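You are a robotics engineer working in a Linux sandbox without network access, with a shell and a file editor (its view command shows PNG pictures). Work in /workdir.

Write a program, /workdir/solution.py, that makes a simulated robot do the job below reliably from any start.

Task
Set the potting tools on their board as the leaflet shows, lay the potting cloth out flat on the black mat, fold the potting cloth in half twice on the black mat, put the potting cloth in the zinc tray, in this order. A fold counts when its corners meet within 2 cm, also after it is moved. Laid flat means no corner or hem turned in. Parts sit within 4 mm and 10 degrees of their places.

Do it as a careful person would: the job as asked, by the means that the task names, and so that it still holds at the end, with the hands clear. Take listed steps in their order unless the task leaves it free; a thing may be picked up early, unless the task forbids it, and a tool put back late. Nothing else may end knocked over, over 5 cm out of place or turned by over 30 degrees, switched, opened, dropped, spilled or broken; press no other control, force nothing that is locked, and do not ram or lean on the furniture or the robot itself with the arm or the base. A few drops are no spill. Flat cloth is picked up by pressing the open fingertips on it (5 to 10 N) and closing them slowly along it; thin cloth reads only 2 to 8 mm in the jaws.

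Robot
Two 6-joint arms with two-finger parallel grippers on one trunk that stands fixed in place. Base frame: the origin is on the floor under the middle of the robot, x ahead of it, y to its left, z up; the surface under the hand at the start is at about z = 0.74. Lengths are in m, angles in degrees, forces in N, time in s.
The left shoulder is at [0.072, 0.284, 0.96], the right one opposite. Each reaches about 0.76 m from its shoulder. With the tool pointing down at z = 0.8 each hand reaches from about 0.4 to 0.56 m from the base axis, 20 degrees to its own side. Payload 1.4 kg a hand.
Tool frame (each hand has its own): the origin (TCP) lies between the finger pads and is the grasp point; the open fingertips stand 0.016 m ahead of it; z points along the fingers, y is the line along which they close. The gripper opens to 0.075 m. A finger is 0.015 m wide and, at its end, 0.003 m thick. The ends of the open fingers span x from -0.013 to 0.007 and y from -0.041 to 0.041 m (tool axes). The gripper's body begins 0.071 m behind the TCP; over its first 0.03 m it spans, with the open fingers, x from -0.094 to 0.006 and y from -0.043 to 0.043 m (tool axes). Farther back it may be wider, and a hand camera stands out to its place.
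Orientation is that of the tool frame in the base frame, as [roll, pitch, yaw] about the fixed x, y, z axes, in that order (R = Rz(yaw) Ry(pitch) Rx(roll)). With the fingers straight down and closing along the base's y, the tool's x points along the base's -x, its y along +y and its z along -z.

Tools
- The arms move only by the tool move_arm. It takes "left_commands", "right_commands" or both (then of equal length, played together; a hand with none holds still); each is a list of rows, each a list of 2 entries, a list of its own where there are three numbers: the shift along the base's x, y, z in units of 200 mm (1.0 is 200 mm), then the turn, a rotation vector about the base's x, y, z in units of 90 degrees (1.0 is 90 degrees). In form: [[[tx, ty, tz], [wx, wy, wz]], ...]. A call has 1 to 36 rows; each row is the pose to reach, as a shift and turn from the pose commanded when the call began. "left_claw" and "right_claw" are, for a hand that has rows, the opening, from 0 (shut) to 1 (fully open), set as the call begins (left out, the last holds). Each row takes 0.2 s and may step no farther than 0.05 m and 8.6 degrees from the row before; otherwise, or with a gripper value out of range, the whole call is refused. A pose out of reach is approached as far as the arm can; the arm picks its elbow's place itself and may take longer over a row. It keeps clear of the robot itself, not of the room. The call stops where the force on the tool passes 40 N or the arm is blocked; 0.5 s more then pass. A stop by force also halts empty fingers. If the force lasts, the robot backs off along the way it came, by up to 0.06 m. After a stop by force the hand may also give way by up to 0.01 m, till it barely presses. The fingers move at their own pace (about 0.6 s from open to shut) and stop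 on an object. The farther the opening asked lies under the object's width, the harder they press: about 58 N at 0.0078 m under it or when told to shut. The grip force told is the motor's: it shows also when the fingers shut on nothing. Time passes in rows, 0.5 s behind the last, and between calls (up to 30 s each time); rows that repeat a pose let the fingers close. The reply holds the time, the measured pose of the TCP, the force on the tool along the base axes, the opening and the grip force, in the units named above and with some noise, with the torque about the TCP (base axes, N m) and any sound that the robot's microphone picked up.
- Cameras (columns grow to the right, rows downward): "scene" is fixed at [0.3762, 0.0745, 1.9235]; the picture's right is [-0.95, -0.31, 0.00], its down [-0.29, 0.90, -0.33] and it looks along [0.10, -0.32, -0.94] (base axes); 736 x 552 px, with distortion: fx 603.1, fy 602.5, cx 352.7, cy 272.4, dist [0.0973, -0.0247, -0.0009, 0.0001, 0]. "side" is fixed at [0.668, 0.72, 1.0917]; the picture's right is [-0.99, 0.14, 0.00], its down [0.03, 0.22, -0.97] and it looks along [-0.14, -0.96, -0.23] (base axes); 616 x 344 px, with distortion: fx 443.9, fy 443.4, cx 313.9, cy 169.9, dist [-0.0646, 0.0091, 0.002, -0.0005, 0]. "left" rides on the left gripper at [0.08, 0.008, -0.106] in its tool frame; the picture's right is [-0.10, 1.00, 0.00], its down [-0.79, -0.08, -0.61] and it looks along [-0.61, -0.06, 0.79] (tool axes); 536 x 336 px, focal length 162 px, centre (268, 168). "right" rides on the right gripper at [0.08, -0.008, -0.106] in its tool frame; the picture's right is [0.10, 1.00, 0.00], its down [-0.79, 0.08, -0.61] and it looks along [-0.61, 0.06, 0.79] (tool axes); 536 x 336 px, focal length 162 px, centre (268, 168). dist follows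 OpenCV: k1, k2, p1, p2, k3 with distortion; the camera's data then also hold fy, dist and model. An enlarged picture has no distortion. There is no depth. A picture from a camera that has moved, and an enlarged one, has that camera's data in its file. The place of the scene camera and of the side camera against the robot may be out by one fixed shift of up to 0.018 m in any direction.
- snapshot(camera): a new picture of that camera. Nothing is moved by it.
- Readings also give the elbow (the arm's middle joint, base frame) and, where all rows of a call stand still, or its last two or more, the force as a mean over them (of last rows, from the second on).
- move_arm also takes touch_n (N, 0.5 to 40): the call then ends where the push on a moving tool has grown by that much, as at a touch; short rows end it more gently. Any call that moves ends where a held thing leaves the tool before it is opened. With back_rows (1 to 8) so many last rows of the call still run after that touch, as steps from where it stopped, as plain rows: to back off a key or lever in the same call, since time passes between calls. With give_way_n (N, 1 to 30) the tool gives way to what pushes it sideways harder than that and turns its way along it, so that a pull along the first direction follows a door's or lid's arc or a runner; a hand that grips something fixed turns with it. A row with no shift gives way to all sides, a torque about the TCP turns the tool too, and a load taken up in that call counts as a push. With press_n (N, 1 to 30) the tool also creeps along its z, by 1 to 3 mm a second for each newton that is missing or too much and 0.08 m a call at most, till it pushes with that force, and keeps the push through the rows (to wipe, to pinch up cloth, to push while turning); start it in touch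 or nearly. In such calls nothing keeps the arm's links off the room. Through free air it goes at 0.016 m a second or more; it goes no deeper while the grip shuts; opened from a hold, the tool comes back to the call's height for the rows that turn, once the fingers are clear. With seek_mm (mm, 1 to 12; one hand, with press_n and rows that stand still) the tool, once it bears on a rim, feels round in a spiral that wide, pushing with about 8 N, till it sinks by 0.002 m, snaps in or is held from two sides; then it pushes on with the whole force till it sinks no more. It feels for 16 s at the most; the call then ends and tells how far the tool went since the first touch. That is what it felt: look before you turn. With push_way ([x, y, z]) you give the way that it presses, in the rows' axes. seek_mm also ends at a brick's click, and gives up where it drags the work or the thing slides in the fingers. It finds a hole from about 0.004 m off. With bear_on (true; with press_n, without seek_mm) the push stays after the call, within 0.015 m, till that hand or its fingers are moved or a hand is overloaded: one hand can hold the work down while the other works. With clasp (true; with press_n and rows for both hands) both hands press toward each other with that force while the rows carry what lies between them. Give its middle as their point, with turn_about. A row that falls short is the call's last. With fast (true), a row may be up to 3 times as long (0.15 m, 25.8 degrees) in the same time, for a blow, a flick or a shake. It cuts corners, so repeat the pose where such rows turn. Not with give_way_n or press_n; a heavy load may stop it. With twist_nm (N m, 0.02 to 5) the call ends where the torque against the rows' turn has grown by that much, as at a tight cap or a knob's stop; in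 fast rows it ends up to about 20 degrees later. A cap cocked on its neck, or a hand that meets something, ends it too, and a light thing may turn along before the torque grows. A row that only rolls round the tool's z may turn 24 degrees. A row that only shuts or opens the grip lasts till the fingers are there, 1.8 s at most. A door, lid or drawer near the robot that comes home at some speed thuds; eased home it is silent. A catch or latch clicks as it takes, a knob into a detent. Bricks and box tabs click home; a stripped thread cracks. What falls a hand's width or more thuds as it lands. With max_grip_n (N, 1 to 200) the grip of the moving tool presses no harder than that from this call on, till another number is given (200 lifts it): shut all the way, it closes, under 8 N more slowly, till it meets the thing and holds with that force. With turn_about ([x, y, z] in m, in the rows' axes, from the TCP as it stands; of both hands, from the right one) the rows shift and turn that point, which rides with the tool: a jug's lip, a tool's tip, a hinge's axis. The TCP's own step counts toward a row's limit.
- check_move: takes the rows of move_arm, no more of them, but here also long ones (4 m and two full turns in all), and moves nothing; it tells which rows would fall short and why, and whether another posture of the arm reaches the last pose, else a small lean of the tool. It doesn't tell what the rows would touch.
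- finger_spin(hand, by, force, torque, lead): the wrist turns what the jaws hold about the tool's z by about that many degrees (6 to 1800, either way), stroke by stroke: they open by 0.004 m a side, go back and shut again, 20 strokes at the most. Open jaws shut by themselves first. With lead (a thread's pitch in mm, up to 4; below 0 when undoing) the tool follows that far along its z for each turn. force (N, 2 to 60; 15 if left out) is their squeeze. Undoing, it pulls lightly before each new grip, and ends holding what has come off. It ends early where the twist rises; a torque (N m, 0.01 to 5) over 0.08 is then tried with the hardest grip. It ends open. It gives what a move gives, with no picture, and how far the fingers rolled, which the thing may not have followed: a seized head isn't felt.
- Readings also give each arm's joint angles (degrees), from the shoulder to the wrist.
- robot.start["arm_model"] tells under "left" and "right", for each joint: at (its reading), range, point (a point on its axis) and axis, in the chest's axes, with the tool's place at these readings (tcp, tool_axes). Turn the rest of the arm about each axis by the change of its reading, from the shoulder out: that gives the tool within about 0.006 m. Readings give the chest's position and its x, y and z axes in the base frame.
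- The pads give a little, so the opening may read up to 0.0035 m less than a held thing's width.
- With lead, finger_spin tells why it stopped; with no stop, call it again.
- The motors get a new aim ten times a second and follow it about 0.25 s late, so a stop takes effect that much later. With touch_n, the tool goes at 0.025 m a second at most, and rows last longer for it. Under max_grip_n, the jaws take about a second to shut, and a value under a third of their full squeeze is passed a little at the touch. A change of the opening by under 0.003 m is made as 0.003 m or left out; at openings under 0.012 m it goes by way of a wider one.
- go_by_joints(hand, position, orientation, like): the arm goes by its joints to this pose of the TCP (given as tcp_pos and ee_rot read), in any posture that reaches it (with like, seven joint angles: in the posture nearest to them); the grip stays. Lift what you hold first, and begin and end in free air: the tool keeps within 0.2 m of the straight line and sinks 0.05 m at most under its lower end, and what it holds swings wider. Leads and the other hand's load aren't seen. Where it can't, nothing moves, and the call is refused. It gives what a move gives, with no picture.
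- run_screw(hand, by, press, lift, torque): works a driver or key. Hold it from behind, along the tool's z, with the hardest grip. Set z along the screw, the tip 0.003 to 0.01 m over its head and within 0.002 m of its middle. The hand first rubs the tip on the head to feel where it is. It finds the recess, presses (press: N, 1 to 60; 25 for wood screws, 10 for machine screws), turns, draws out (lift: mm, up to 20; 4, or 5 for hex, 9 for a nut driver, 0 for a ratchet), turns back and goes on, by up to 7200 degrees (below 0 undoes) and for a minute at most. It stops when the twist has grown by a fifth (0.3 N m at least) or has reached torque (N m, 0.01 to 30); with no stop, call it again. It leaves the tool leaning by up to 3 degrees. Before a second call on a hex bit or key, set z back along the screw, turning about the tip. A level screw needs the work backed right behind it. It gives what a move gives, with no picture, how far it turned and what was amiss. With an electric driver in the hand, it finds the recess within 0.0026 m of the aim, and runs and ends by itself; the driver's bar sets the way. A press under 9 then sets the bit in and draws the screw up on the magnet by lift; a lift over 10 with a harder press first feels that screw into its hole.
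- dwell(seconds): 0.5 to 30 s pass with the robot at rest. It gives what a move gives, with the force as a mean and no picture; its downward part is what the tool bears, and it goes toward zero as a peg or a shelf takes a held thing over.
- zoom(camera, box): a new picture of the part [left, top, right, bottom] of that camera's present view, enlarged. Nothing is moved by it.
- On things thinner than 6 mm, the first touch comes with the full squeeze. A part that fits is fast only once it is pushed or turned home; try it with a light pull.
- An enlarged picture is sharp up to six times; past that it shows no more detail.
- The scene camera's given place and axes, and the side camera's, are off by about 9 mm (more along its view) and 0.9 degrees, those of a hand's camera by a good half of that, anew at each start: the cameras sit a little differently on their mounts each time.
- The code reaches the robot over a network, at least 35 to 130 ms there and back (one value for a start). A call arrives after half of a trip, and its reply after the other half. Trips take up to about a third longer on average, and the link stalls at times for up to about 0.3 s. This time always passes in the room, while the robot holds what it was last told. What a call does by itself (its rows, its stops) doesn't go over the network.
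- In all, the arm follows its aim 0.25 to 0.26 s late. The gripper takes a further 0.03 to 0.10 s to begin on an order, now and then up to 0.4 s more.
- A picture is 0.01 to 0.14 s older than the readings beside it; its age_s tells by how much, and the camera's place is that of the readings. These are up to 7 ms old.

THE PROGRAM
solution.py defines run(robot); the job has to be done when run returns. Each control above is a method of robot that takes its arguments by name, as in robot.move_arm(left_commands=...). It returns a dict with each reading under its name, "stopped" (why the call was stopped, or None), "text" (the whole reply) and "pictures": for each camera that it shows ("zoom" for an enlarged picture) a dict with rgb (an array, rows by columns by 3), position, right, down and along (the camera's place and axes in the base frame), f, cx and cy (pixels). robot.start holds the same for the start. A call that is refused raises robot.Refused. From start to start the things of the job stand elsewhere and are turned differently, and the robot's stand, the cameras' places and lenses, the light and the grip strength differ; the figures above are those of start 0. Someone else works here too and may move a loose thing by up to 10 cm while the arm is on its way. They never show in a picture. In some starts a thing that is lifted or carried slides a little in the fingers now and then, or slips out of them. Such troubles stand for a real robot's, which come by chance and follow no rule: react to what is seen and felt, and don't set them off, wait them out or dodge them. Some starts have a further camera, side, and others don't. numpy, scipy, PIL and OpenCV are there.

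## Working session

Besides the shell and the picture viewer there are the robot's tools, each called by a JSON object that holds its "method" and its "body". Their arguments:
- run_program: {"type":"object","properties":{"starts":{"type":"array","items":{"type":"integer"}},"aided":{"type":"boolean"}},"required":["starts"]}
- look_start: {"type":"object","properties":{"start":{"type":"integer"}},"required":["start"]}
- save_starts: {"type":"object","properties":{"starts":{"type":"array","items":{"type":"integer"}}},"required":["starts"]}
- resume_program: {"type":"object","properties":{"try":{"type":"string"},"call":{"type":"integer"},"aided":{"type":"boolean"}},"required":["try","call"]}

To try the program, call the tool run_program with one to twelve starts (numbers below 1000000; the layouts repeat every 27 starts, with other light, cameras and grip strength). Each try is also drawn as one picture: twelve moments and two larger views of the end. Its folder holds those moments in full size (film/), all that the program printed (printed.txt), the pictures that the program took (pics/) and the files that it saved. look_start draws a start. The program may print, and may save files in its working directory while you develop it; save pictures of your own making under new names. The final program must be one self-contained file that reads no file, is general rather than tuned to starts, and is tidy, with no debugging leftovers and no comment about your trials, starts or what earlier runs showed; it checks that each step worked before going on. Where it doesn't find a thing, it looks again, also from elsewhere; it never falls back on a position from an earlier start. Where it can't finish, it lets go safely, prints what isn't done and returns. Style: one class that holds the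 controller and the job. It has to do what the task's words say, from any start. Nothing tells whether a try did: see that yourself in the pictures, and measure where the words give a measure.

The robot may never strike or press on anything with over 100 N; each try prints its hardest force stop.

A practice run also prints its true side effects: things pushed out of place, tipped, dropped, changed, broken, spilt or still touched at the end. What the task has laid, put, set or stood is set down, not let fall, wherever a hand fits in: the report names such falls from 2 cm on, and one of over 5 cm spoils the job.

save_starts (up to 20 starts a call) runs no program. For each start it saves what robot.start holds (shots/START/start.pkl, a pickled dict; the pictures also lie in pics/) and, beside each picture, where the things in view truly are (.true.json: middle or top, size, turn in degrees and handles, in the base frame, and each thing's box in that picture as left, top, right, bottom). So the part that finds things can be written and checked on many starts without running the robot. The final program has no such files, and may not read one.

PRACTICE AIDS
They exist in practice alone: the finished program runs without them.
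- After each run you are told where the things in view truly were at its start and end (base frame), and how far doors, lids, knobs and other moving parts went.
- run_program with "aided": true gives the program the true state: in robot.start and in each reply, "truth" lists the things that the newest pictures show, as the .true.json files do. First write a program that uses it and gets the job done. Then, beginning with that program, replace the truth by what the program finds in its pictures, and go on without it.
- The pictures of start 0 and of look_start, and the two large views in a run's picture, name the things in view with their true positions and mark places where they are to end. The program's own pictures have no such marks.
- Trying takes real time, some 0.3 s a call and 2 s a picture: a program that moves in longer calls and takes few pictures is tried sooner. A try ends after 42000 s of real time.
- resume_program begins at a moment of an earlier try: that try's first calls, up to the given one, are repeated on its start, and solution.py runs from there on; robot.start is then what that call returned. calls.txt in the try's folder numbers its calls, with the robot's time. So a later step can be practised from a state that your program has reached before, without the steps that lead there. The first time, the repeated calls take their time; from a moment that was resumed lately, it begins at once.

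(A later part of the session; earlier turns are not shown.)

```bash
cd /workdir; cat > t122.py <<'E'
import re,glob,numpy as np,collections
n=collections.Counter();bad=collections.Counter()
for f in sorted(glob.glob('runs/0[4-9]*/dev.txt')):
    L=open(f).read().split('MOVE ')[1:]
    for b in L:
        it=' '.join(b.split()[:2]);final=b.split()[3]=='seat'
        if it.split()[1] not in ('blower','bottle','spool','tub') or not final: continue
        H=re.findall(r'in hand ([\d.-]+) ([\d.]+) (\[\[.*\]\]) err \[(.*)\] (\S+) tilt (\S+)',b);D=re.findall(r'down (\[\[.*?\]\])',b)
        if not H or not D: continue
        n[it]+=1;bad[it]+=len(D)>1
        if len(D)>1 or abs(eval(H[0][2])[1][1])>2.5 or float(H[0][0])<.45:
            print(f[5:-8],it,b.split('\n')[0].split('cost')[1][:14],' | '.join('q%s %s t%.1f T%s -> %s'%(h[0],eval(h[2])[0],eval(h[2])[1][1],h[5],eval(d)[0]) for h,d in list(zip(H,D))[:3]))
print(n,bad)
E
python t122.py
```

```text
044_start30 air blower  2.5 lean -26  q0.67 [1.8, -0.0, 0.9] t-0.8 T14 -> [-4.0, 9.5, 13.3] | q0.75 [-0.4, -0.4, -0.7] t-1.8 T6 -> [-2.9, 3.9, 2.1] | q0.40 [1.4, -0.5, 2.7] t-0.0 T47 -> [-2.0, -1.5, -3.0]
044_start30 twine spool  0.9 lean -0 h q0.83 [0.6, 0.0, 0.9] t3.0 T4 -> [1.1, 3.1, 6.6] | q0.82 [-0.8, -0.2, 1.5] t3.5 T4 -> [-0.8, -1.1, -0.5]
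044_start32 powder tub  1.7 lean 33 h q0.60 [-2.9, 0.2, -2.2] t0.9 T3 -> [0.5, 0.9, 0.4] | q0.71 [1.1, -0.3, -0.3] t1.1 T36 -> [1.0, 4.1, 3.4]
044_start37 air blower  3.6 lean 33 h q0.64 [-2.9, 0.6, -1.9] t0.3 T2 -> [-0.4, 7.0, 4.0] | q0.75 [0.4, -0.7, -0.7] t-0.9 T48 -> [-1.7, -1.2, -2.8]
045_start10 squeeze bottle  3.5 lean 52 h q0.75 [2.1, 0.0, -2.1] t0.8 T1 -> [4.4, 8.9, 10.5] | q0.77 [0.3, 0.1, 0.2] t0.6 T0 -> [0.1, -0.4, -0.9]
045_start10 twine spool  1.1 lean 33 h q0.79 [0.9, -0.3, -1.0] t0.7 T2 -> [0.7, 3.6, 10.3] | q0.90 [-0.1, -0.1, -0.2] t0.6 T0 -> [1.0, 2.5, -3.2]
045_start24 squeeze bottle  0.7 lean 12 h q0.81 [-0.7, -0.3, -4.7] t0.3 T1 -> [-0.0, 0.7, 12.2] | q0.80 [-0.4, -0.1, 0.1] t-0.5 T1 -> [3.4, 4.0, 11.5] | q0.82 [0.4, 0.4, 0.7] t-1.4 T1 -> [0.3, -1.7, 12.3]
045_start24 squeeze bottle  0.7 lean 24 h q0.86 [-1.1, 0.1, 1.3] t-0.5 T0 -> [2.7, 2.0, 10.3] | q0.85 [-0.2, -0.2, 1.6] t1.1 T1 -> [-0.6, -1.4, -1.0]
045_start25 powder tub  1.5 lean 33 h q0.42 [-1.5, -0.3, 0.3] t3.1 T3 -> [-0.4, -0.2, -1.7]
045_start25 twine spool  1.0 lean 33 h q0.59 [0.5, -1.1, -0.1] t0.7 T1 -> [8.7, 6.2, 10.7] | q0.53 [-0.6, 0.3, 0.0] t1.6 T3 -> [0.4, -2.0, -2.8]
045_start25 squeeze bottle  3.5 lean 42 h q0.53 [-0.3, -0.0, 1.4] t-2.8 T2 -> [4.9, 8.9, 10.8] | q0.51 [0.5, -0.8, 1.6] t0.0 T2 -> [-1.7, -0.9, -2.0]
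078_start54 twine spool  3.0 lean 42 h q0.65 [2.0, -0.6, 4.0] t3.9 T3 -> [0.2, -0.4, -0.7]
078_start55 squeeze bottle  0.8 lean 12 h q0.54 [0.5, -0.1, 1.4] t-2.8 T3 -> [-1.8, -0.8, 0.4]
078_start55 twine spool  0.6 lean -0 h q0.89 [-0.9, -0.7, 5.6] t-0.3 T1 -> [1.0, 0.0, 11.0] | q0.87 [-0.4, -0.5, 0.1] t-0.0 T1 -> [-1.4, 0.2, -0.3]
078_start55 powder tub  1.3 lean -0 h q0.93 [-0.1, -0.9, 1.7] t-0.4 T2 -> [2.9, -0.2, 9.5] | q0.91 [0.1, 0.1, 0.2] t-1.3 T2 -> [0.0, -0.4, -0.9]
078_start57 air blower  1.2 lean 33 h q0.62 [-1.7, -0.1, 0.0] t-2.6 T1 -> [-1.0, -1.4, -1.7]
078_start57 squeeze bottle  2.0 lean 42 h q0.52 [2.9, -0.0, 7.9] t-2.8 T1 -> [-2.5, -0.3, -0.6]
085_start60 air blower  3.5 lean 33 h q0.62 [6.7, -0.2, 3.8] t-3.6 T2 -> [-2.3, -2.7, 0.6]
085_start63 squeeze bottle  0.7 lean 12 h q0.39 [0.4, -0.2, 1.4] t-1.6 T5 -> [-0.4, -0.4, 10.5] | q0.43 [0.5, -0.2, -0.3] t-0.8 T4 -> [-1.8, -1.3, 0.0]
085_start63 twine spool  0.9 lean -0 h q0.93 [-1.0, 0.2, 1.6] t-3.1 T4 -> [0.6, -1.7, 10.4] | q0.96 [-0.5, -0.2, 0.5] t0.1 T1 -> [-1.5, -0.9, -1.6]
086_start68 air blower  0.4 lean 12 h q0.76 [0.6, 0.0, 1.5] t-2.6 T1 -> [-0.7, -0.3, 0.9]
086_start68 squeeze bottle  0.5 lean 12 h q0.46 [0.1, 0.0, -4.9] t-5.2 T3 -> [-0.9, -1.0, 3.1]
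086_start87 squeeze bottle  0.1 lean 12 h q0.41 [0.1, 0.0, 0.9] t0.4 T6 -> [0.7, -1.0, 6.9] | q0.41 [-1.2, 0.2, 1.1] t-0.2 T5 -> [-0.2, 0.2, -1.2]
086_start87 squeeze bottle  0.0 lean -0 h q0.61 [-1.6, 0.9, -1.0] t3.6 T1 -> [5.9, -0.2, 10.6] | q0.34 [-3.1, -0.1, -5.7] t-5.3 T18 -> [6.1, 2.7, 9.4] | q0.30 [1.2, -0.1, -1.6] t1.8 T33 -> [3.9, 1.6, 8.1]
086_start87 twine spool  3.0 lean 41 h q0.27 [-0.9, -0.2, -3.4] t-0.5 T2 -> [0.6, 8.8, 3.5] | q0.33 [0.2, -0.1, -0.2] t-2.4 T2 -> [0.8, 7.6, 2.2]
086_start87 twine spool  0.8 lean 41 h q0.64 [-0.4, 0.9, -1.0] t-1.0 T1 -> [1.2, 15.7, 9.7] | q0.56 [-0.4, -0.2, 0.8] t-0.0 T2 -> [0.5, 0.4, -1.1]
Counter({'squeeze bottle': 34, 'twine spool': 23, 'powder tub': 23, 'air blower': 22}) Counter({'squeeze bottle': 7, 'twine spool': 7, 'air blower': 2, 'powder tub': 2})
```

```bash
cd /workdir; cat src/d_space.py | sed -n 1,99p; grep -n "def hand_balls" -A22 src/*.py | head -40; grep -n "def pinch_options" -A24 src/p_cloth.py; grep -n "def work_jaws" -A14 src/*.py; cat t116.py; sed -n 1,30p t29.py
```

```text
# ---------------------------------------------------------------- free space

STRAY, SHOVE_RUN, RIM_GAP = 0.041, 0.012, 0.034


def solid(T, half, radius=0.0):
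    """A box with this pose and half size, grown sideways by a radius; with no width it is a cylinder."""
    return NS(T=T, half=np.asarray(half, float), radius=radius)


def distance_to(s, points):
    d = np.abs((points - s.T[:3, 3]) @ s.T[:3, :3]) - s.half
    x, y, z = d[..., 0], d[..., 1], d[..., 2]
    side = np.hypot(np.maximum(x, 0), np.maximum(y, 0)) + np.minimum(np.maximum(x, y), 0) - s.radius
    return np.hypot(np.maximum(side, 0), np.maximum(z, 0)) + np.minimum(np.maximum(side, z), 0)


def hand_balls(gap):
    """Balls (x, y, z, radius) that fill out a gripper with this opening, its wrist and its camera, in the tool frame."""
    balls = []
    for s, (z, back, thick) in itertools.product((1, -1), FINGER):
        r = thick / 2
        xs = np.linspace(back + r, 0.007 - r, math.ceil((0.007 - back) / max(0.012, thick)) + 1)
        balls += [(x, s * (gap / 2 + r), z - r * (z > 0.01), r) for x in xs]
    balls += [(x, y, -0.073, 0.014) for x in np.linspace(-0.083, -0.005, 4) for y in np.linspace(-0.033, 0.033, 4)]
    balls += [(-0.044, 0, z, 0.033) for z in (-0.1, -0.13)] + [(-0.088, 0, -0.1, 0.02), (*WRIST_IN_TOOL, 0.052)]
    return np.array(balls + [(x, 0, -0.12, 0.013) for x in (0.0, 0.025, 0.05, 0.07)] + [(0.093, 0, -0.117, 0.024)])


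def arm_balls(hand, q):
    """Centres (... x n x 3) and radii of balls along the upper arm, the forearm and the wrist link."""
    joints = arm_joints(hand, q)
    centres = [joints[..., i, :] * (1 - s) + joints[..., i + 1, :] * s
               for i, s in ((0, 0.4), (0, 0.7), (1, 0), (1, 0.2), (1, 0.4), (1, 0.6), (1, 0.8), (2, 0), (2, 0.5))]
    return np.stack(centres, -2), np.array([0.04, 0.04, 0.055, 0.055, 0.05, 0.045, 0.045, 0.045, 0.045])


def placed(T, points):
    """The points under each of the poses (m x n x 3)."""
    return points @ np.swapaxes(T[..., :3, :3], -1, -2) + T[..., None, :3, 3]


def lowest(T, gap, behind):
    """How low a gripper comes at these tool poses, but for the ends of its fingers up to this far behind the TCP."""
    body = hand_balls(gap)
    body = body[body[:, 2] < -behind]
    return (placed(T, body[:, :3])[..., 2] - body[:, 3]).min(1)


def least_distance(solids, centres, radii):
    """For each of m sets of balls, the least distance to any of the solids, up to 5 cm."""
    least = np.full(len(centres), 0.05)
    middle = centres.mean(1)
    size = np.linalg.norm(centres - middle[:, None], axis=2).max(1) + radii.max()
    for s in solids:
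        near = distance_to(s, middle) - size < least
        if near.any():
            least[near] = np.minimum(least[near], (distance_to(s, centres[near]) - radii).min(1))
    return least


# Tool axes for an arm that points along x: every roll, with leans outward and to either side.
STANCES = np.array([turn([side, 0, 0]) @ hand_axes(yaw, lean, 0.0) for yaw in np.radians(np.arange(-112, 113, 14))
                    for lean in np.radians(np.arange(-24, 101, 8)) for side in np.radians([-22, 0, 22])])
NEAR_TURNS = np.array([turn([side, 0, 0]) @ turn([0, lean, 0]) for lean in np.radians(np.arange(-48, 49, 6))
                       for side in np.radians([-12, 0, 12])])


def hinge_turns(hinge):
    """Turns of a tool that holds a crease: wide ones about the crease, and small ones about the other two axes."""
    y = np.array([0.0, 1.0, 0.0])
    return np.array([turn(tilt * hinge) @ turn(twist * y) @ turn(skew * np.cross(hinge, y)) for tilt in np.radians(np.arange(-60, 61, 7.5))
                     for twist in np.radians(np.arange(-24, 25, 8)) for skew in np.radians([-10, 0, 10])])


def crowding(apart):
    """The cost of bringing the two arms this near to each other."""
    return 30 * np.maximum(0.045 - apart, 0) + 100 * (apart < 0.012)


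def tip_poses(R, points):
    """Tool poses with these axes that put the fingertips at the points."""
    T = np.tile(np.eye(4), (len(R), 1, 1))
    T[:, :3, :3], T[:, :3, 3] = R, points - R @ FINGERTIP
    return T


def waypoints(corners, spacing):
    """The polylines of one or two hands (hands x corners x 3) cut up in step, and each cut's place among the corners."""
    corners = np.asarray(corners, float)
    parts, places = [], []
    for i in range(corners.shape[1] - 1):
        count = math.ceil(np.linalg.norm(corners[:, i + 1] - corners[:, i], axis=1).max() / spacing + 1e-6)
        s = (np.arange(count) + 1) / count
        parts.append(corners[:, i, None] * (1 - s[:, None]) + corners[:, i + 1, None] * s[:, None])
        places.append(i + s)
    return np.concatenate(parts, 1), np.concatenate(places)
src/d_space.py:20:def hand_balls(gap):
src/d_space.py-21-    """Balls (x, y, z, radius) that fill out a gripper with this opening, its wrist and its camera, in the tool frame."""
src/d_space.py-22-    balls = []
src/d_space.py-23-    for s, (z, back, thick) in itertools.product((1, -1), FINGER):
src/d_space.py-24-        r = thick / 2
src/d_space.py-25-        xs = np.linspace(back + r, 0.007 - r, math.ceil((0.007 - back) / max(0.012, thick)) + 1)
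src/d_space.py-26-        balls += [(x, s * (gap / 2 + r), z - r * (z > 0.01), r) for x in xs]
src/d_space.py-27-    balls += [(x, y, -0.073, 0.014) for x in np.linspace(-0.083, -0.005, 4) for y in np.linspace(-0.033, 0.033, 4)]
src/d_space.py-28-    balls += [(-0.044, 0, z, 0.033) for z in (-0.1, -0.13)] + [(-0.088, 0, -0.1, 0.02), (*WRIST_IN_TOOL, 0.052)]
src/d_space.py-29-    return np.array(balls + [(x, 0, -0.12, 0.013) for x in (0.0, 0.025, 0.05, 0.07)] + [(0.093, 0, -0.117, 0.024)])
src/d_space.py-30-
src/d_space.py-31-
src/d_space.py-32-def arm_balls(hand, q):
src/d_space.py-33-    """Centres (... x n x 3) and radii of balls along the upper arm, the forearm and the wrist link."""
src/d_space.py-34-    joints = arm_joints(hand, q)
src/d_space.py-35-    centres = [joints[..., i, :] * (1 - s) + joints[..., i + 1, :] * s
src/d_space.py-36-               for i, s in ((0, 0.4), (0, 0.7), (1, 0), (1, 0.2), (1, 0.4), (1, 0.6), (1, 0.8), (2, 0), (2, 0.5))]
src/d_space.py-37-    return np.stack(centres, -2), np.array([0.04, 0.04, 0.055, 0.055, 0.05, 0.045, 0.045, 0.045, 0.045])
src/d_space.py-38-
src/d_space.py-39-
src/d_space.py-40-def placed(T, points):
src/d_space.py-41-    """The points under each of the poses (m x n x 3)."""
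src/d_space.py-42-    return points @ np.swapaxes(T[..., :3, :3], -1, -2) + T[..., None, :3, 3]
25:    def pinch_options(self, hand, point, along, gap, play=0.2, moves=(), height=MAT_Z, tilt=(0, 0, 0)):
26-        """Tool poses that set both fingertips on the mat, closing about along a heading, and can go on by these moves; and their costs."""
27-        options = [(off, hand_axes(along + off + side, lean)) for off in np.unique([-play, 0, play])
28-                   for side in (-math.pi / 2, math.pi / 2) for lean in np.radians(np.arange(-28, 41, 4))]
29-        T = tip_poses(turn(tilt) @ np.array([R for _, R in options]), lift_to(point, height))
30-        slack, room = self.pose_quality(hand, T, gap, skip=("table", OTHER[hand]))
31-        for move in [pose(p=0.05 * UP), *moves]:
32-            slack = np.minimum(slack, self.angles_for(hand, move @ T)[1])
33-        return T, (3 * np.abs([off for off, _ in options]) + 4 * (1 + T[:, 2, 2]) + 4 * np.maximum(0.25 - slack, 0)
34-                   + 60 * np.maximum(0.025 - room, 0) + 50 * ((slack < 0.03) | (room < 0.006)))
35-
36-    def pinch_pair(self, points, along, gap, play=0.0):
37-        """Poses for both hands to pinch at their points side by side, and their cost."""
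38-        (A, a), (B, b) = (self.pinch_options(h, points[h], along[h], gap, play) for h in HANDS)
39-        i, k = np.unravel_index(np.argsort(a[:, None] + b, axis=None)[:1300], (len(a), len(b)))
40-        cost = a[i] + b[k]
41-        if cost[0] < 50:
42-            cost += 2 * crowding(self.arms_apart({"left": A[i], "right": B[k]}, gap))
43-        return {"left": A[i[cost.argmin()]], "right": B[k[cost.argmin()]]}, float(cost.min())
44-
45-    def work_jaws(self, hands, gap, rows=1, **options):
46-        """Sets the opening while the arms keep their aim."""
47-        call = {}
48-        for h in hands:
49-            call[h + "_commands"], call[h + "_claw"] = [[[0, 0, 0], [0, 0, 0]]] * rows, min(1.0, gap / FULL_GAP)
src/p_cloth.py:45:    def work_jaws(self, hands, gap, rows=1, **options):
src/p_cloth.py-46-        """Sets the opening while the arms keep their aim."""
src/p_cloth.py-47-        call = {}
src/p_cloth.py-48-        for h in hands:
src/p_cloth.py-49-            call[h + "_commands"], call[h + "_claw"] = [[[0, 0, 0], [0, 0, 0]]] * rows, min(1.0, gap / FULL_GAP)
src/p_cloth.py-50-        self.reading = self.robot.move_arm(**call, **options)
src/p_cloth.py-51-        for h in hands:
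src/p_cloth.py-52-            self.aim_lost[h] = bool(self.aim_lost[h] or self.reading["stopped"] or "press_n" in options)
src/p_cloth.py-53-
src/p_cloth.py-54-    def push(self, hands, force):
src/p_cloth.py-55-        """Options of a move that keep the fingertips pressed straight down."""
src/p_cloth.py-56-        return {"press_n": force, "push_way": unit(sum(unit(give(h, self.motor_angles(h))[1]) for h in hands)).tolist()}
src/p_cloth.py-57-
src/p_cloth.py-58-    def touch_down(self, poses, gap, force, within=0.01):
src/p_cloth.py-59-        """Sets the open fingertips on the cloth, this near their places along the closing line, and presses; tells whether they got there."""
exec(open('t115.py').read().split("if __name__=='__main__':\n  for i in eval")[0])
i,seed,n=map(int,sys.argv[1:4]);j=jittered(i,seed);it=KIT[n]
for x in KIT[:n]: j.poses[x.name]=j.board@x.seat
ground(j);P=j.poses[it.name];seat=j.board@it.seat;print(P[:3,3],seat[:3,3])
for h in HANDS:
    a,A=j.best_tilts(h,it,P,it.grasps);b,B=j.best_tilts(h,it,seat,it.grasps,90)
    print(h,'take',np.nonzero(a<50)[0],a.min().round(1),'give',np.nonzero(b<50)[0],b.min().round(1))
_c=cheapest_route
def cheapest_route(costs,d):
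    r=_c(costs,d);print('   ',round(r[1]),np.minimum(costs.min(1),99).round().astype(int).tolist(),np.round(d[r[0]][-8:]*100).astype(int).tolist());return r
S,g=j.relay_places(it);print('relay',len(S),np.unique(S[:,:2,3].round(2),axis=0).tolist()[::3])
print(j.plan_move(it) is not None)
h='left';b,B=j.best_tilts(h,it,seat,it.grasps,90)
for k in np.nonzero(b<50)[0]:
  g=it.grasps[k]
  for z in (0,.012,.016,.025):
    T=j.eased(h,(shifted(B[k],z*UP)@g)[None],it.sway if z>.014 else 0);o=[]
    for nm,balls in(('hand',hand_balls(it.width)),('load',balls_at(apply(inverse(g),it.bulk),.002))):
        C=placed(T,balls[:,:3])[0];d=distance_to(solid(pose(p=PLATFORM[0]),PLATFORM[1]),C)-balls[:,3];o.append('%s %.0f %s all %.0f'%(nm,d.min()*1e3,np.round(C[d.argmin()],3),least_distance(j.solids((it.name,)),C[None],balls[:,3])[0]*1e3))
    print(k,round(b[k],1),z,'lean %.0f'%np.degrees(np.arccos(-T[0,2,2])),o,np.round(j.angles_for(h,T)[1],2),np.degrees(j.angles_for(h,T)[0]).round())
exec(open('mock.py').read());exec(open('exp/ilib.py').read())
def setup(i):
    j,t=mock_job(i)
    j.poses={it.name:true_item(it,t) for it in KIT}
    C=np.array(t['potting cloth']['corners'])[:,:2];C=np.vstack([C,np.array(t['potting cloth']['own_corners'])[:,:2]])
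    middle,size,angle=cv2.minAreaRect(C.astype(np.float32))
    j.heap=[solid(flat_pose(*middle,MAT_Z,math.radians(angle)),(*np.maximum(np.array(size)/2-inset,0),h),.04) for inset,h in((.04,.04),(.07,.075))]
    grid=box_grid(j.mat[:2,3],(.6,.6),.01,MAT_Z);F=apply(inverse(j.table_frame()),grid)
    bare=(j.floor_under(grid)<MAT_Z)&(F[:,0]>-.235)&(F[:,0]<.27)&(distance_to(j.heap[0],grid)>0)&(distance_to(solid(pose(p=PLATFORM[0]),PLATFORM[1]+[0,0,.2]),grid)>0)
    j.ground=NS(origin=grid[0,:2],room=ndimage.distance_transform_edt(bare.reshape(121,121))*.01)
    return j,t
if __name__=='__main__':
  for i in map(int,sys.argv[1:]) if len(sys.argv)>1 else range(27):
    try: j,t=setup(i)
    except KeyError as e: print(i,'missing',e);continue
    out=[];t0=time.time()
    for it in KIT:
        o=''
        for k in range(3):
            m=j.plan_move(it,relay_cost=2+2*k)
            if m is None: o+='NONE';break
            o+='%s%.0f/%d '%(m.hand[0].upper() if m.final else m.hand[0],m.cost,round((max((T@inverse(m.grasp))[2,3] for T in m.way)-it.rest-.74)*100));j.poses[it.name]=flat_pose(*m.target[:3,3],heading(m.target[:,0]))
            if m.final: break
        j.poses[it.name]=j.board@it.seat;out.append(o.strip())
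    print(i,' | '.join(out),'%.0fs'%(time.time()-t0),flush=True)
def plan_view(j,ways=(),label=''):
    im=np.full((400,620,3),255,np.uint8);px=lambda p:np.round(np.stack([310-np.asarray(p)[...,1]*330,370-np.asarray(p)[...,0]*380],-1)).astype(np.int32)
    def box(s,col):
        h=s.half[:2]+s.radius;cv2.polylines(im,[px(apply(s.T,[[a*h[0],b*h[1],0] for a,b in((1,1),(1,-1),(-1,-1),(-1,1))]))],True,col,1)
    box(solid(j.mat,(*MAT_HALF,0)),(0,0,0))
```

```bash
cd /workdir; cp -r src tmp/src_c25; python - <<'E'
from ed import *
f='src/f_items.py';k='src/k_items.py';m='src/m_room.py'
sub(f,'''def hand_tool(name''','''def tool_hold(x, width, depth):
    """How a lying tool is gripped this far from the middle of its handle, with the fingertips so deep under its axis."""
    grasps = [pose(R, [x, 0, abs(R[2, 0]) * 0.006 - depth] - R @ FINGERTIP) for yaw in (0, math.pi)
              for R in (hand_axes(yaw, lean) for lean in np.radians(np.arange(-24, 41, 8)))]
    return {"grasps": np.array(grasps), "width": width, "opening": 1.15 * width + 0.0083, "depth": depth}


def hand_tool(name''')
sub(f,'''    Its blade shows by which of these eighths of a turn it lies rolled over."""''','''    Its blade shows by which of these eighths of a turn it lies rolled over. Its other holds serve where something lies against it."""''')
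sub(f,'''    grasps = [pose(R, [0.008, 0, -GRIP_DEPTH + abs(R[2, 0]) * 0.006] - R @ FINGERTIP) for yaw in (0, math.pi)
              for R in (hand_axes(yaw, lean) for lean in np.radians(np.arange(-24, 41, 8)))]
''','''    others = [tool_hold(-0.026, 0.018, 0.004), tool_hold(0.03, 0.018, 0.004), tool_hold(0.05, neck, 0.0065)]
''')
sub(f,'head_colour="grey+black"):','head_colour="grey+black", neck=0.004):')
sub(f,'head_colour="wood+tan"),','head_colour="wood+tan", neck=0.016),')
sub(f,'''rest=0.009, width=0.018, force=25,
                    opening=0.029, sway=0.42, grasps=np.array(grasps), tilts=np.array(tilts), pointed=head_turned,''','''rest=0.009, force=25,
                    sway=0.42, tilts=np.array(tilts), pointed=head_turned, other_holds=others, **tool_hold(0.008, 0.018, 0.004),''')
sub(f,'tilts=np.eye(4)[None], pointed=pointed)','tilts=np.eye(4)[None], pointed=pointed, other_holds=[])')
sub(f,'BOTTLE_GRIP, GRIP_DEPTH = 0.061, 0.004','BOTTLE_GRIP = 0.061')
sub(k,'item.rest - GRIP_DEPTH','item.rest - item.depth')
sub(k,'return abs(self.gap(hand) - item.width + 0.003) < 0.008','return max(item.width - 0.011, 0.001) < self.gap(hand) < item.width + 0.005')
sub(k,'norm(miss[0, :2]) > 0.0038 or','norm(miss[0, :2]) > (0.0048 if item.upright else 0.0038) or')
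sub(k,'''        fit = spot_item(cam, squashed(item, grasp[:3, 1], self.gap(hand)), P, [0.005, 0.07, 0.008, 0.003, 0.0007, 0.005], axes)
''','''        held = squashed(item, grasp[:3, 1], self.gap(hand))
        fit = spot_item(cam, held, P, [0.005, 0.07, 0.008, 0.003, 0.0007, 0.005], axes)
        if fit.quality < 0.5:
            wider = spot_item(cam, held, P, [0.005, 0.25, 0.008, 0.009, 0.0007, 0.009], axes)
            log('   wider %.2f %.2f' % (fit.quality, wider.quality))  # DEV
            fit = wider if wider.quality > fit.quality + 0.1 else fit
''')
between(k,'    def best_tilts','    def plan_lift','''    def best_places(self, hand, item, places, costs, grasps):
        """For each grasp, the least cost of access to one of an item's poses, with that pose's own cost; and that pose."""
        cost = self.access_cost(hand, item, np.repeat(places, len(grasps), 0), np.tile(grasps, (len(places), 1, 1)))
        cost = cost.reshape(-1, len(grasps)) + costs[:, None]
        return cost.min(0), places[cost.argmin(0)]

    def best_tilts(self, hand, item, P, grasps, dislike=12):
        """For each grasp, the cost of access to an item's pose, and that pose rolled as suits the hand best."""
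        return self.best_places(hand, item, P @ item.tilts, dislike * item.tilts[:, 2, 1] ** 2, grasps)

''')
sub(k,'''    def relay_places(self, item):
        """Poses in which an item can be set down on free ground, and their costs."""''','''    def relay_places(self, item, tip):
        """Poses at which an item, so tipped, can be set down on free ground, and their costs."""''')
sub(k,'placed(S, item.bulk[::3])','placed(S @ tip, item.bulk[::3])')
between(k,'        righting = shifted(rolled','        moves = []','''        righting = shifted(rolled(-0.66 * roll), 0.002 * UP) if roll else np.eye(4) if stands(P) else NEARLY_RAISED
        righting = pose(TOPPLED, (item.width / 2 - item.rest) * UP) if turning else righting
        grasps = grasp[None] if holder else item.grasps if stands(P) else item.turning if turning else item.raising
        takes = {h: self.best_tilts(h, item, P, grasps) for h in HANDS} if holder is None else {holder: (np.zeros(1), P[None])}
        S, ground = self.relay_places(item, righting)
        tipped, onward = S @ righting, item.grasps
        gives = {h: self.best_tilts(h, item, seat, onward, 90) for h in HANDS}
        if turning and len(S):
            gives = {h: self.best_places(h, item, S[::5] @ NEARLY_RAISED, ground[::5], item.raising) for h in HANDS}
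            S, onward = tipped, item.raising
''')
sub(k,'takes.items() if righting is None else ()','takes.items() if stands(P) and not roll else ()')
sub(k,'''        S, ground = self.relay_places(item)
        tipped, ground = S if righting is None else S @ righting, ground + 6 * turning * np.abs(S[:, 0, 0] + 0.7)
''','')
sub(k,'self.easiest_grasps(second, S, item.grasps,','self.easiest_grasps(second, S, onward,')
sub(k,'S[order], item.grasps[k[order]]','S[order], onward[k[order]]')
sub(k,'gives[second][1][k[n]], item.grasps[k[n]])','gives[second][1][k[n]], onward[k[n]])')
between(k,'    def bring_item','    def set_tools','''    def choose_hold(self, item, relay_cost):
        """An item as it is held for its next move, and that move or None."""
        for held in [item] + [NS(**{**vars(item), **hold}) for hold in item.other_holds]:
            move = self.plan_move(held, relay_cost=relay_cost)
            if move:
                return held, move
        return item, None

    def bring_item(self, item):
        """Brings an item into its seat, by way of places on the table where no one grasp serves from end to end."""
        for relays in range(6 * (item.name in self.poses)):
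            held, move = self.choose_hold(item, 2.0 + 2 * relays)
            log('MOVE', item.name, move and dev_move(move), 't %.0f' % self.reading['clock'], '' if held is item else held.grasps[3][0, 3])  # DEV
            if move is None:
                self.draw_near(item)
                break
            self.park([OTHER[move.hand]])
            roll, grasp = self.rolls.get(item.name), self.pick_item(held, move)
            if grasp is not None and (roll or item.name in self.rolls):
                self.poses[item.name] = self.where(move.hand) @ inverse(grasp)
                move = self.plan_move(held, move.hand, grasp) or move
            move = None if grasp is None else self.deliver(held, move, grasp)
            if move is None or move.final or not stands(move.start):
                break
        log('=====', item.name, item.name in self.seated, dev_seat(self, item))  # DEV

''')
sub(m,'''    def clear_tray(self):''','''    def draw_near(self, item):
        """Draws the tray and all that is in it a little nearer if an item lies in it out of reach."""
        inside = {name: inverse(self.tray) @ P for name, P in self.poses.items() if self.floor_under(P[:3, 3]) == TRAY_Z}
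        way = min(((SHOULDER[h] - self.poses[item.name][:3, 3]) * [1, 1, 0] for h in HANDS), key=norm)
        if item.name in inside and norm(way) > 0.57 and not self.off_table(shifted(self.tray, 0.03 * unit(way)), TRAY_HALF):
            self.drag_tray(0.03 * unit(way))
            self.poses.update({name: self.tray @ P for name, P in inside.items()})

    def clear_tray(self):''')
E
grep -n "relay_places\|GRIP_DEPTH" src/* exp/*.py
cat > t123.py <<'E'
exec(open('t111.py').read().split('if __name__')[0])
rng=np.random.default_rng(0)
for f in sorted(glob.glob('runs/0[48]*/p_*_held.pkl'))[::2]:
    d=pickle.load(open(f,'rb'))
    if 'tools' not in d or not stands(d['P']): continue
    it=[i for i in KIT if i.name==d['item']][0];d,cam=pload(f)
    T=min(d['tools'].values(),key=lambda T:norm(T[:3,3]-d['P'][:3,3]));closing=unit(T[:3,1]*[1,1,0]);axes=np.array([np.cross(closing,UP),closing,UP]).T
    if it.name=='air blower': it=squashed(it,d['P'][:3,:3].T@T[:3,1],.043)
    out=[]
    for v in ([0,0,0],[rng.choice([-.3,.3])*(1 if it.upright else .4),0,0],[0,rng.choice([-.012,.012]),.008*it.upright]):
        P=nudged(d['P'],np.r_[closing*v[0],axes[:,0]*v[1]+UP*v[2]])
        a=spot_item(cam,it,P,[0.005,0.07,0.008,0.003,0.0007,0.005],axes);b=spot_item(cam,it,P,[0.005,0.25,0.008,0.009,0.0007,0.009],axes)
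        e=lambda x:'%.2f(%.0f,%.0f)'%(x.quality,*np.linalg.norm(pose_change(d['P'],x.pose),axis=1)*[1e3,57.3])
        out.append(e(a)+' '+e(b))
    print(f[5:-9],it.name,' | '.join(out),flush=True)
E
timeout 550 python t123.py
```

```text
src/k_items.py:260:    def relay_places(self, item, tip):
src/k_items.py:288:        S, ground = self.relay_places(item, righting)
044_start27/p_002 air blower 0.53(4,3) 0.54(4,3) | 0.48(1,12) 0.55(4,4) | 0.46(5,2) 0.55(4,4)
044_start27/p_009 squeeze bottle 0.67(0,0) 0.67(0,0) | 0.41(5,15) 0.67(0,0) | 0.58(3,2) 0.67(1,0)
044_start27/p_018 twine spool 0.60(0,0) 0.59(1,1) | 0.47(6,14) 0.59(1,2) | 0.54(5,7) 0.57(1,2)
044_start27/p_025 powder tub 0.56(1,1) 0.57(1,2) | 0.44(6,19) 0.51(5,9) | 0.25(14,1) 0.53(2,3)
044_start27/p_033 white fork 0.63(0,0) 0.63(0,0) | 0.62(0,0) 0.63(0,0) | 0.41(9,0) 0.62(0,0)
044_start27/p_040 white fork 0.86(0,0) 0.87(0,0) | 0.84(0,0) 0.86(0,0) | 0.57(6,1) 0.85(0,0)
044_start27/p_046 white fork 0.82(0,0) 0.82(0,0) | 0.82(0,0) 0.82(0,0) | 0.51(6,1) 0.80(0,0)
044_start27/p_052 purple dibber 0.49(1,1) 0.48(1,1) | 0.48(0,2) 0.48(0,0) | 0.35(10,1) 0.48(1,0)
044_start27/p_061 white fork 0.83(0,0) 0.83(1,0) | 0.82(0,0) 0.83(1,0) | 0.54(7,1) 0.83(1,0)
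044_start27/p_067 white fork 0.77(1,0) 0.77(1,0) | 0.76(0,0) 0.77(1,0) | 0.63(7,1) 0.78(1,0)
044_start27/p_073 white fork 0.84(1,0) 0.84(1,1) | 0.84(1,1) 0.84(1,1) | 0.70(7,3) 0.81(1,1)
044_start27/p_080 blue brush 0.78(0,0) 0.79(0,0) | 0.78(0,0) 0.80(0,0) | 0.42(13,2) 0.78(0,0)
044_start27/p_087 yellow rake 0.74(0,0) 0.73(0,0) | 0.74(0,0) 0.74(0,0) | 0.46(11,1) 0.73(0,0)
044_start27/p_094 red spade 0.73(0,0) 0.74(0,0) | 0.73(0,1) 0.73(0,0) | 0.68(3,1) 0.73(0,0)
044_start30/p_003 air blower 0.56(2,0) 0.57(1,3) | 0.43(7,14) 0.51(2,3) | 0.51(1,2) 0.56(1,2)
044_start30/p_011 squeeze bottle 0.54(0,0) 0.55(0,0) | 0.37(2,20) 0.51(1,2) | 0.30(17,2) 0.50(1,2)
044_start30/p_018 twine spool 0.67(1,1) 0.65(0,0) | 0.48(4,18) 0.67(1,1) | 0.66(3,2) 0.65(0,0)
044_start30/p_022 twine spool 0.49(0,2) 0.53(2,4) | 0.40(2,18) 0.46(4,16) | 0.39(12,1) 0.50(13,4)
044_start30/p_029 powder tub 0.61(0,1) 0.61(1,1) | 0.49(6,18) 0.52(9,22) | 0.54(6,7) 0.61(0,1)
044_start30/p_038 white fork 0.55(0,0) 0.56(0,0) | 0.52(2,6) 0.52(2,5) | 0.35(12,1) 0.54(0,0)
044_start30/p_045 purple dibber 0.45(1,0) 0.47(3,1) | 0.45(3,2) 0.60(15,23) | 0.32(12,1) 0.44(1,0)
044_start30/p_052 blue brush 0.38(1,0) 0.39(1,0) | 0.30(2,5) 0.38(1,0) | 0.22(11,0) 0.36(1,0)
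044_start30/p_057 yellow rake 0.82(3,3) 0.81(3,4) | 0.74(2,2) 0.81(3,4) | 0.57(9,3) 0.82(3,4)
044_start30/p_067 blue brush 0.51(1,2) 0.51(1,2) | 0.52(1,3) 0.51(1,2) | 0.33(10,0) 0.50(1,2)
044_start30/p_073 blue brush 0.63(0,0) 0.62(3,0) | 0.62(0,1) 0.62(0,1) | 0.56(10,2) 0.62(0,1)
044_start32/p_001 air blower 0.67(1,0) 0.67(1,0) | 0.41(4,13) 0.68(1,0) | 0.31(10,5) 0.69(1,0)
044_start32/p_007 squeeze bottle 0.70(0,1) 0.70(1,1) | 0.55(2,8) 0.71(1,1) | 0.71(2,1) 0.70(0,0)
044_start32/p_019 twine spool 0.52(0,0) 0.50(0,0) | 0.38(3,16) 0.58(0,2) | 0.53(12,5) 0.49(15,5)
044_start32/p_028 powder tub 0.37(1,1) 0.42(11,11) | 0.28(3,15) 0.45(12,10) | 0.30(12,1) 0.51(14,9)
044_start32/p_038 purple dibber 0.52(1,1) 0.49(1,1) | 0.52(6,9) 0.54(8,9) | 0.49(11,2) 0.57(4,1)
044_start32/p_048 white fork 0.70(0,0) 0.71(0,0) | 0.69(1,2) 0.70(0,1) | 0.50(9,0) 0.68(0,0)
044_start32/p_057 blue brush 0.58(0,0) 0.58(0,0) | 0.57(1,1) 0.58(0,0) | 0.55(2,2) 0.58(0,0)
044_start32/p_067 red spade 0.76(1,1) 0.78(3,2) | 0.75(0,1) 0.80(3,1) | 0.47(11,1) 0.75(1,0)
044_start32/p_076 yellow rake 0.65(2,2) 0.65(2,2) | 0.55(1,2) 0.64(2,2) | 0.53(6,2) 0.64(2,2)
044_start32/p_082 yellow rake 0.69(0,0) 0.70(0,1) | 0.69(1,2) 0.69(0,1) | 0.47(9,1) 0.69(0,0)
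044_start37/p_007 squeeze bottle 0.69(1,0) 0.69(1,0) | 0.40(5,12) 0.69(1,0) | 0.28(13,0) 0.69(1,0)
044_start37/p_033 powder tub 0.63(0,0) 0.62(0,1) | 0.48(4,18) 0.52(4,23) | 0.51(6,8) 0.58(2,2)
044_start37/p_060 purple dibber 0.78(0,0) 0.79(0,0) | 0.76(0,0) 0.75(0,0) | 0.62(10,4) 0.74(1,1)
044_start37/p_078 air blower 0.52(4,1) 0.59(7,5) | 0.45(3,14) 0.53(7,0) | 0.54(8,3) 0.55(7,2)
044_start37/p_087 squeeze bottle 0.47(1,0) 0.47(1,0) | 0.36(1,16) 0.51(12,9) | 0.32(14,2) 0.47(4,1)
044_start37/p_097 blue brush 0.81(2,1) 0.75(3,1) | 0.67(1,3) 0.76(1,0) | 0.69(7,2) 0.74(3,1)
044_start37/p_107 red spade 0.76(0,0) 0.77(0,0) | 0.76(2,2) 0.77(0,0) | 0.53(7,4) 0.79(0,0)
044_start37/p_119 yellow rake 0.70(1,1) 0.68(1,0) | 0.53(1,3) 0.55(1,3) | 0.53(9,0) 0.66(1,1)
044_start37/p_127 yellow rake 0.70(1,0) 0.71(1,0) | 0.54(2,4) 0.54(1,3) | 0.49(10,0) 0.59(1,2)
044_start37/p_135 yellow rake 0.74(1,0) 0.74(1,0) | 0.52(2,4) 0.71(1,0) | 0.51(9,0) 0.76(1,0)
044_start37/p_144 yellow rake 0.78(0,0) 0.76(0,0) | 0.73(0,1) 0.77(0,0) | 0.73(0,0) 0.74(0,0)
044_start37/p_151 yellow rake 0.71(0,0) 0.71(0,0) | 0.69(0,1) 0.71(0,1) | 0.71(1,0) 0.71(0,1)
044_start37/p_162 yellow rake 0.81(1,0) 0.81(1,0) | 0.52(1,3) 0.61(1,2) | 0.49(12,0) 0.79(1,0)
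044_start37/p_170 yellow rake 0.65(0,0) 0.68(1,2) | 0.51(1,3) 0.68(1,2) | 0.42(12,0) 0.67(1,2)
044_start37/p_178 yellow rake 0.75(0,0) 0.75(0,0) | 0.71(0,0) 0.76(0,0) | 0.50(9,0) 0.77(1,0)
044_start37/p_187 yellow rake 0.74(0,0) 0.75(0,0) | 0.76(0,0) 0.75(0,0) | 0.75(1,0) 0.74(0,0)
044_start37/p_195 yellow rake 0.72(0,0) 0.72(0,0) | 0.73(0,0) 0.71(1,0) | 0.42(12,0) 0.72(0,0)
044_start37/p_202 yellow rake 0.73(0,0) 0.72(0,0) | 0.55(2,4) 0.73(0,0) | 0.45(9,1) 0.71(0,0)
044_start37/p_214 yellow rake 0.78(1,0) 0.79(1,0) | 0.77(1,0) 0.78(1,0) | 0.43(11,0) 0.79(1,0)
044_start37/p_222 yellow rake 0.73(0,0) 0.74(1,0) | 0.75(1,1) 0.73(1,0) | 0.47(11,0) 0.74(1,0)
044_start37/p_230 yellow rake 0.78(1,0) 0.80(1,0) | 0.81(1,1) 0.80(1,0) | 0.47(11,0) 0.79(1,0)
044_start37/p_240 yellow rake 0.72(0,0) 0.73(0,0) | 0.74(0,0) 0.74(0,0) | 0.44(12,0) 0.74(0,0)
044_start37/p_247 yellow rake 0.75(1,0) 0.75(1,0) | 0.54(1,3) 0.75(1,0) | 0.46(9,1) 0.75(1,0)
044_start37/p_254 yellow rake 0.76(0,0) 0.76(0,0) | 0.73(0,0) 0.77(0,0) | 0.40(14,0) 0.79(0,0)
```

```bash
cd /workdir; python - <<'E'
from ed import *
k='src/k_items.py'
between(k,'        held = squashed(item',"        log('   in hand",'''        near, far = (spot_item(cam, squashed(item, grasp[:3, 1], self.gap(hand)), P, [0.005, tilt, 0.008, slide, 0.0007, drop], axes)
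                     for tilt, slide, drop in ((0.07, 0.003, 0.005), (0.25, 0.009, 0.009)))
        fit = far if far.quality > near.quality + 0.08 else near
        if fit is far: log('   wider %.2f %.2f' % (near.quality, far.quality))  # DEV
''')
E
cat > t124.py <<'E'
exec(open('t115.py').read().split('\nif __name__')[0])
def run(j,it):
    s=''
    for k in range(6):
        ground(j);held,m=j.choose_hold(it,2+2*min(k,1))
        if m is None: return s+'NONE'
        s+='%s%.0f%s%s '%(m.hand[0].upper() if m.final else m.hand[0],m.cost,'' if stands(m.target) else 't','' if held is it else '@%.0f'%(apply(m.grasp,FINGERTIP)[0]*1e3))
        j.poses[it.name]=flat_pose(*m.target[:3,3],heading(m.target[:,0])) if stands(m.target) else m.target
        if m.final: return s
    return s+'LOOP'
mode=sys.argv[1]
for i in eval(sys.argv[2]):
    rng=np.random.default_rng(i);j=jittered(i,1);base=dict(j.poses);out=[];t0=time.time()
    for rep in range(3):
        j.poses=dict(base)
        if mode=='top':
            it=KIT[rng.integers(0,3)];ground(j);tip=pose(TOPPLED,(it.width/2-it.rest)*UP);S,g=j.relay_places(it,tip)
            S=S[[min(norm((P[:3,3]-SHOULDER[h])[:2]) for h in HANDS)>.2 for P in S]]
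            j.poses[it.name]=S[rng.integers(len(S))]@tip
        else:
            for x in KIT[:4]: j.poses[x.name]=j.board@x.seat
            a,b=rng.choice(5,2,replace=False);it,o=KIT[4+a],KIT[4+b]
            for x in KIT[4:]:
                if x is not it and x is not o: j.poses[x.name]=j.board@x.seat
            j.poses[it.name]=j.poses[o.name]@flat_pose(rng.uniform(-.03,.03),rng.choice([-.019,.019]),0,rng.choice([0,0,math.pi]))
        out.append(it.name[:2]+':'+run(j,it))
    print(i,' | '.join(out),'%.0fs'%(time.time()-t0),flush=True)
E
(timeout 560 python t124.py top "range(0,27,2)" > tmp/a.txt 2>&1 &) ; timeout 560 python t124.py touch "range(0,27,2)"; sleep 5; cat tmp/a.txt
```

```text
0 ye:r7@-26 R2  | wh:r8@30 L4  | ye:R5@30  4s
2 pu:r7@30 L2  | wh:r8@30 L2  | ye:r5@50 L2  6s
4 bl:NONE | wh:r6@50 L2  | bl:NONE 2s
6 pu:L5@50  | pu:L4@50  | ye:NONE 2s
8 pu:r8@50 L3  | ye:r8@50 L3  | re:L6@50  7s
10 re:L5@30  | wh:l7@30 L2  | re:L5@30  3s
12 bl:NONE | bl:NONE | wh:r7@-26 L2  2s
14 wh:r10@30 L2  | ye:r5@50 L1  | wh:r6@50 L2  4s
16 bl:r6@-26 L2  | pu:r7@30 L1  | wh:r7@30 L2  6s
18 pu:r6@50 L2  | wh:r6@50 L2  | bl:r6@30 L2  5s
20 pu:r10@-26 L2  | pu:r9@-26 L2  | bl:r8@50 L1  6s
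22 ye:r6@-26 L2  | wh:NONE | re:r6@50 L2  4s
24 pu:L9@50  | bl:NONE | pu:r6@30 L1  3s
26 ye:r9@-26 L4  | bl:r7@50 L4  | bl:r8@30 L4  5s
0 tw:r6t r10 L2  | sq:r4t r6 L1  | ai:r7 L2  3s
2 tw:r6 L1  | ai:r3t r7 L1  | sq:NONE 4s
4 tw:l5t r8 L1  | tw:l5 L0  | tw:NONE 2s
6 sq:l5 L1  | sq:l4t l7 L0  | tw:l9 L1  5s
8 tw:NONE | ai:r6 L0  | ai:NONE 2s
10 tw:NONE | ai:l5t l7 L1  | tw:l7t r10 L1  5s
12 sq:l3 L0  | tw:r5t r6t r7 L0  | ai:r4 L0  4s
14 ai:l3t r6 L0  | sq:r3 L0  | ai:l3t r6 L0  5s
16 sq:r3 L0  | tw:l4t l6 L0  | tw:r5 L0  3s
18 tw:l5t l9 L1  | ai:l4t l6 L0  | tw:l5t l9 L1  6s
20 tw:l6 L0  | ai:l4 L0  | tw:r8 L0  2s
22 tw:r6 L1  | sq:l4 L1  | tw:r4t r9 L1  3s
24 sq:l3 L0  | tw:r6 L1  | tw:r4t l7 L0  4s
26 tw:r7 L1  | sq:l3 L0  | sq:r3 L0  1s
```

```bash
cd /workdir; cat > t125.py <<'E'
exec(open('t115.py').read().split('\nif __name__')[0]);VERB=True
for i in range(27):
    j=jittered(i,0)
    r={n:min(norm((P[:3,3]-SHOULDER[h])[:2]) for h in HANDS) for n,P in j.poses.items()};n=max(r,key=r.get)
    if r[n]<.6: continue
    print(i,n,round(r[n],3));it=[x for x in KIT if x.name==n][0]
    j.travel=lambda *a,**k:0;j.track_furniture=lambda *a,**k:0;j.picture=lambda *a:0;j.tug=lambda *a:print('   tug',np.round(apply(inverse(j.tray),a[1][:3,3]),3))
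    find_tray=lambda c,T:(T,)
    j.draw_near(it)
E
python t125.py; timeout 400 python t115.py "range(0,27,3)" "[2]"
```

```text
6 twine spool 0.668
   drag tray left [-28.  11.   0.] cost 2.0
   tug [ 0.032 -0.143  0.019]
8 air blower 0.687
   drag tray left [-29.  -9.   0.] cost 5.4
   tug [-0.158 -0.032  0.019]
11 blue brush 0.601
   drag tray right [-30.  -2.   0.] cost 4.2
   tug [ 0.158 -0.02   0.015]
14 twine spool 0.605
   drag tray right [-26.  15.   0.] cost 6.6
   tug [ 0.032 -0.143  0.019]
17 blue brush 0.658
   drag tray right [-28.  11.   0.] cost 5.0
   tug [-0.078  0.143  0.017]
19 air blower 0.643
   drag tray right [-30.   0.   0.] cost 1.8
   tug [-0.158 -0.002  0.019]
20 yellow rake 0.604
   drag tray right [-29.   9.   0.] cost 4.7
   tug [0.158 0.001 0.019]
25 blue brush 0.639
   drag tray right [-29.  -6.   0.] cost 55.4
0 2 pull  intr 20 OK ai:r6 L2 sq:r4 L1 tw:r5 L3 po:r4 L1 wh:r7 L4 pu:r5 L2 bl:r7 R2 ye:R2 re:R4 10s
3 2 [[12. 40.]]  intr 14 OK ai:L1 sq:L1 tw:r3 L1 po:r3 L1 wh:r6 L3 pu:r5 L2 bl:L5 ye:r6 L2 re:r5 L2 16s
6 2 [[  9. 100.]]  intr -47 OK ai:L4 sq:L3 tw:l7 L1 po:L3 wh:L5 pu:L5 bl:r5 L2 ye:l6 L2 re:l5 L2 16s
9 2 [[ -7. 100.]]  intr 34 OK ai:r5 L1 sq:r3 L1 tw:r3 L1 po:r4 L2 wh:r6 L4 pu:r6 L4 bl:r7 L4 ye:r8 L6 re:r9 L7 21s
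12 2 [[-25.  73.]]  intr 15 OK ai:r2 L0 sq:r2 L0 tw:r2 L0 po:r2 L0 wh:r4 L2 pu:r4 L2 bl:L4 ye:r4 L2 re:r4 L2 18s
15 2 [[ 4. 78.]]  intr 18 OK ai:r7 L2 sq:r4 L1 tw:L3 po:r3 L1 wh:r5 L3 pu:r4 L2 bl:r4 L2 ye:r4 L2 re:r4 L2 15s
18 2  intr -18 OK ai:r2 L0 sq:r2 L0 tw:r3 L1 po:r2 L0 wh:r4 L2 pu:r4 L2 bl:r4 L2 ye:r4 L2 re:r4 L2 15s
21 2  intr 14 OK ai:r5 L1 sq:L2 tw:L2 po:L3 wh:r6 L4 pu:r6 L4 bl:r7 L4 ye:L6 re:r8 L6 13s
24 2 [[ 7. 18.]]  intr 9 OK ai:r3 L1 sq:r3 L1 tw:r3 L1 po:r4 L2 wh:r4 L2 pu:r4 L2 bl:r4 L1 ye:r4 L1 re:r3 L1 16s
```

```bash
cd /workdir; cat exp/p1.py; ./mk.sh clib ilib plib p1; python names.py solution.py | tail -5
```

```text
_stage=dev_stage
def dev_stage(j,name,arg=None):
    _stage(j,name,arg)
    if name=='items': j.robot._cap[0]=j.reading['clock']+1000
    if name=='fold1' and not getattr(j,'once',0): j.once=1;j.robot._cap[0]=j.reading['clock']+620
def run(robot):
    j=PottingJob(Counted(robot));j.keep=0;j.robot._cap[0]=1500
    log('UNDONE',guarded(j.perform));guarded(dev_done,j)
unknown self: set() unused methods: {'__init__', 'perform'}
```

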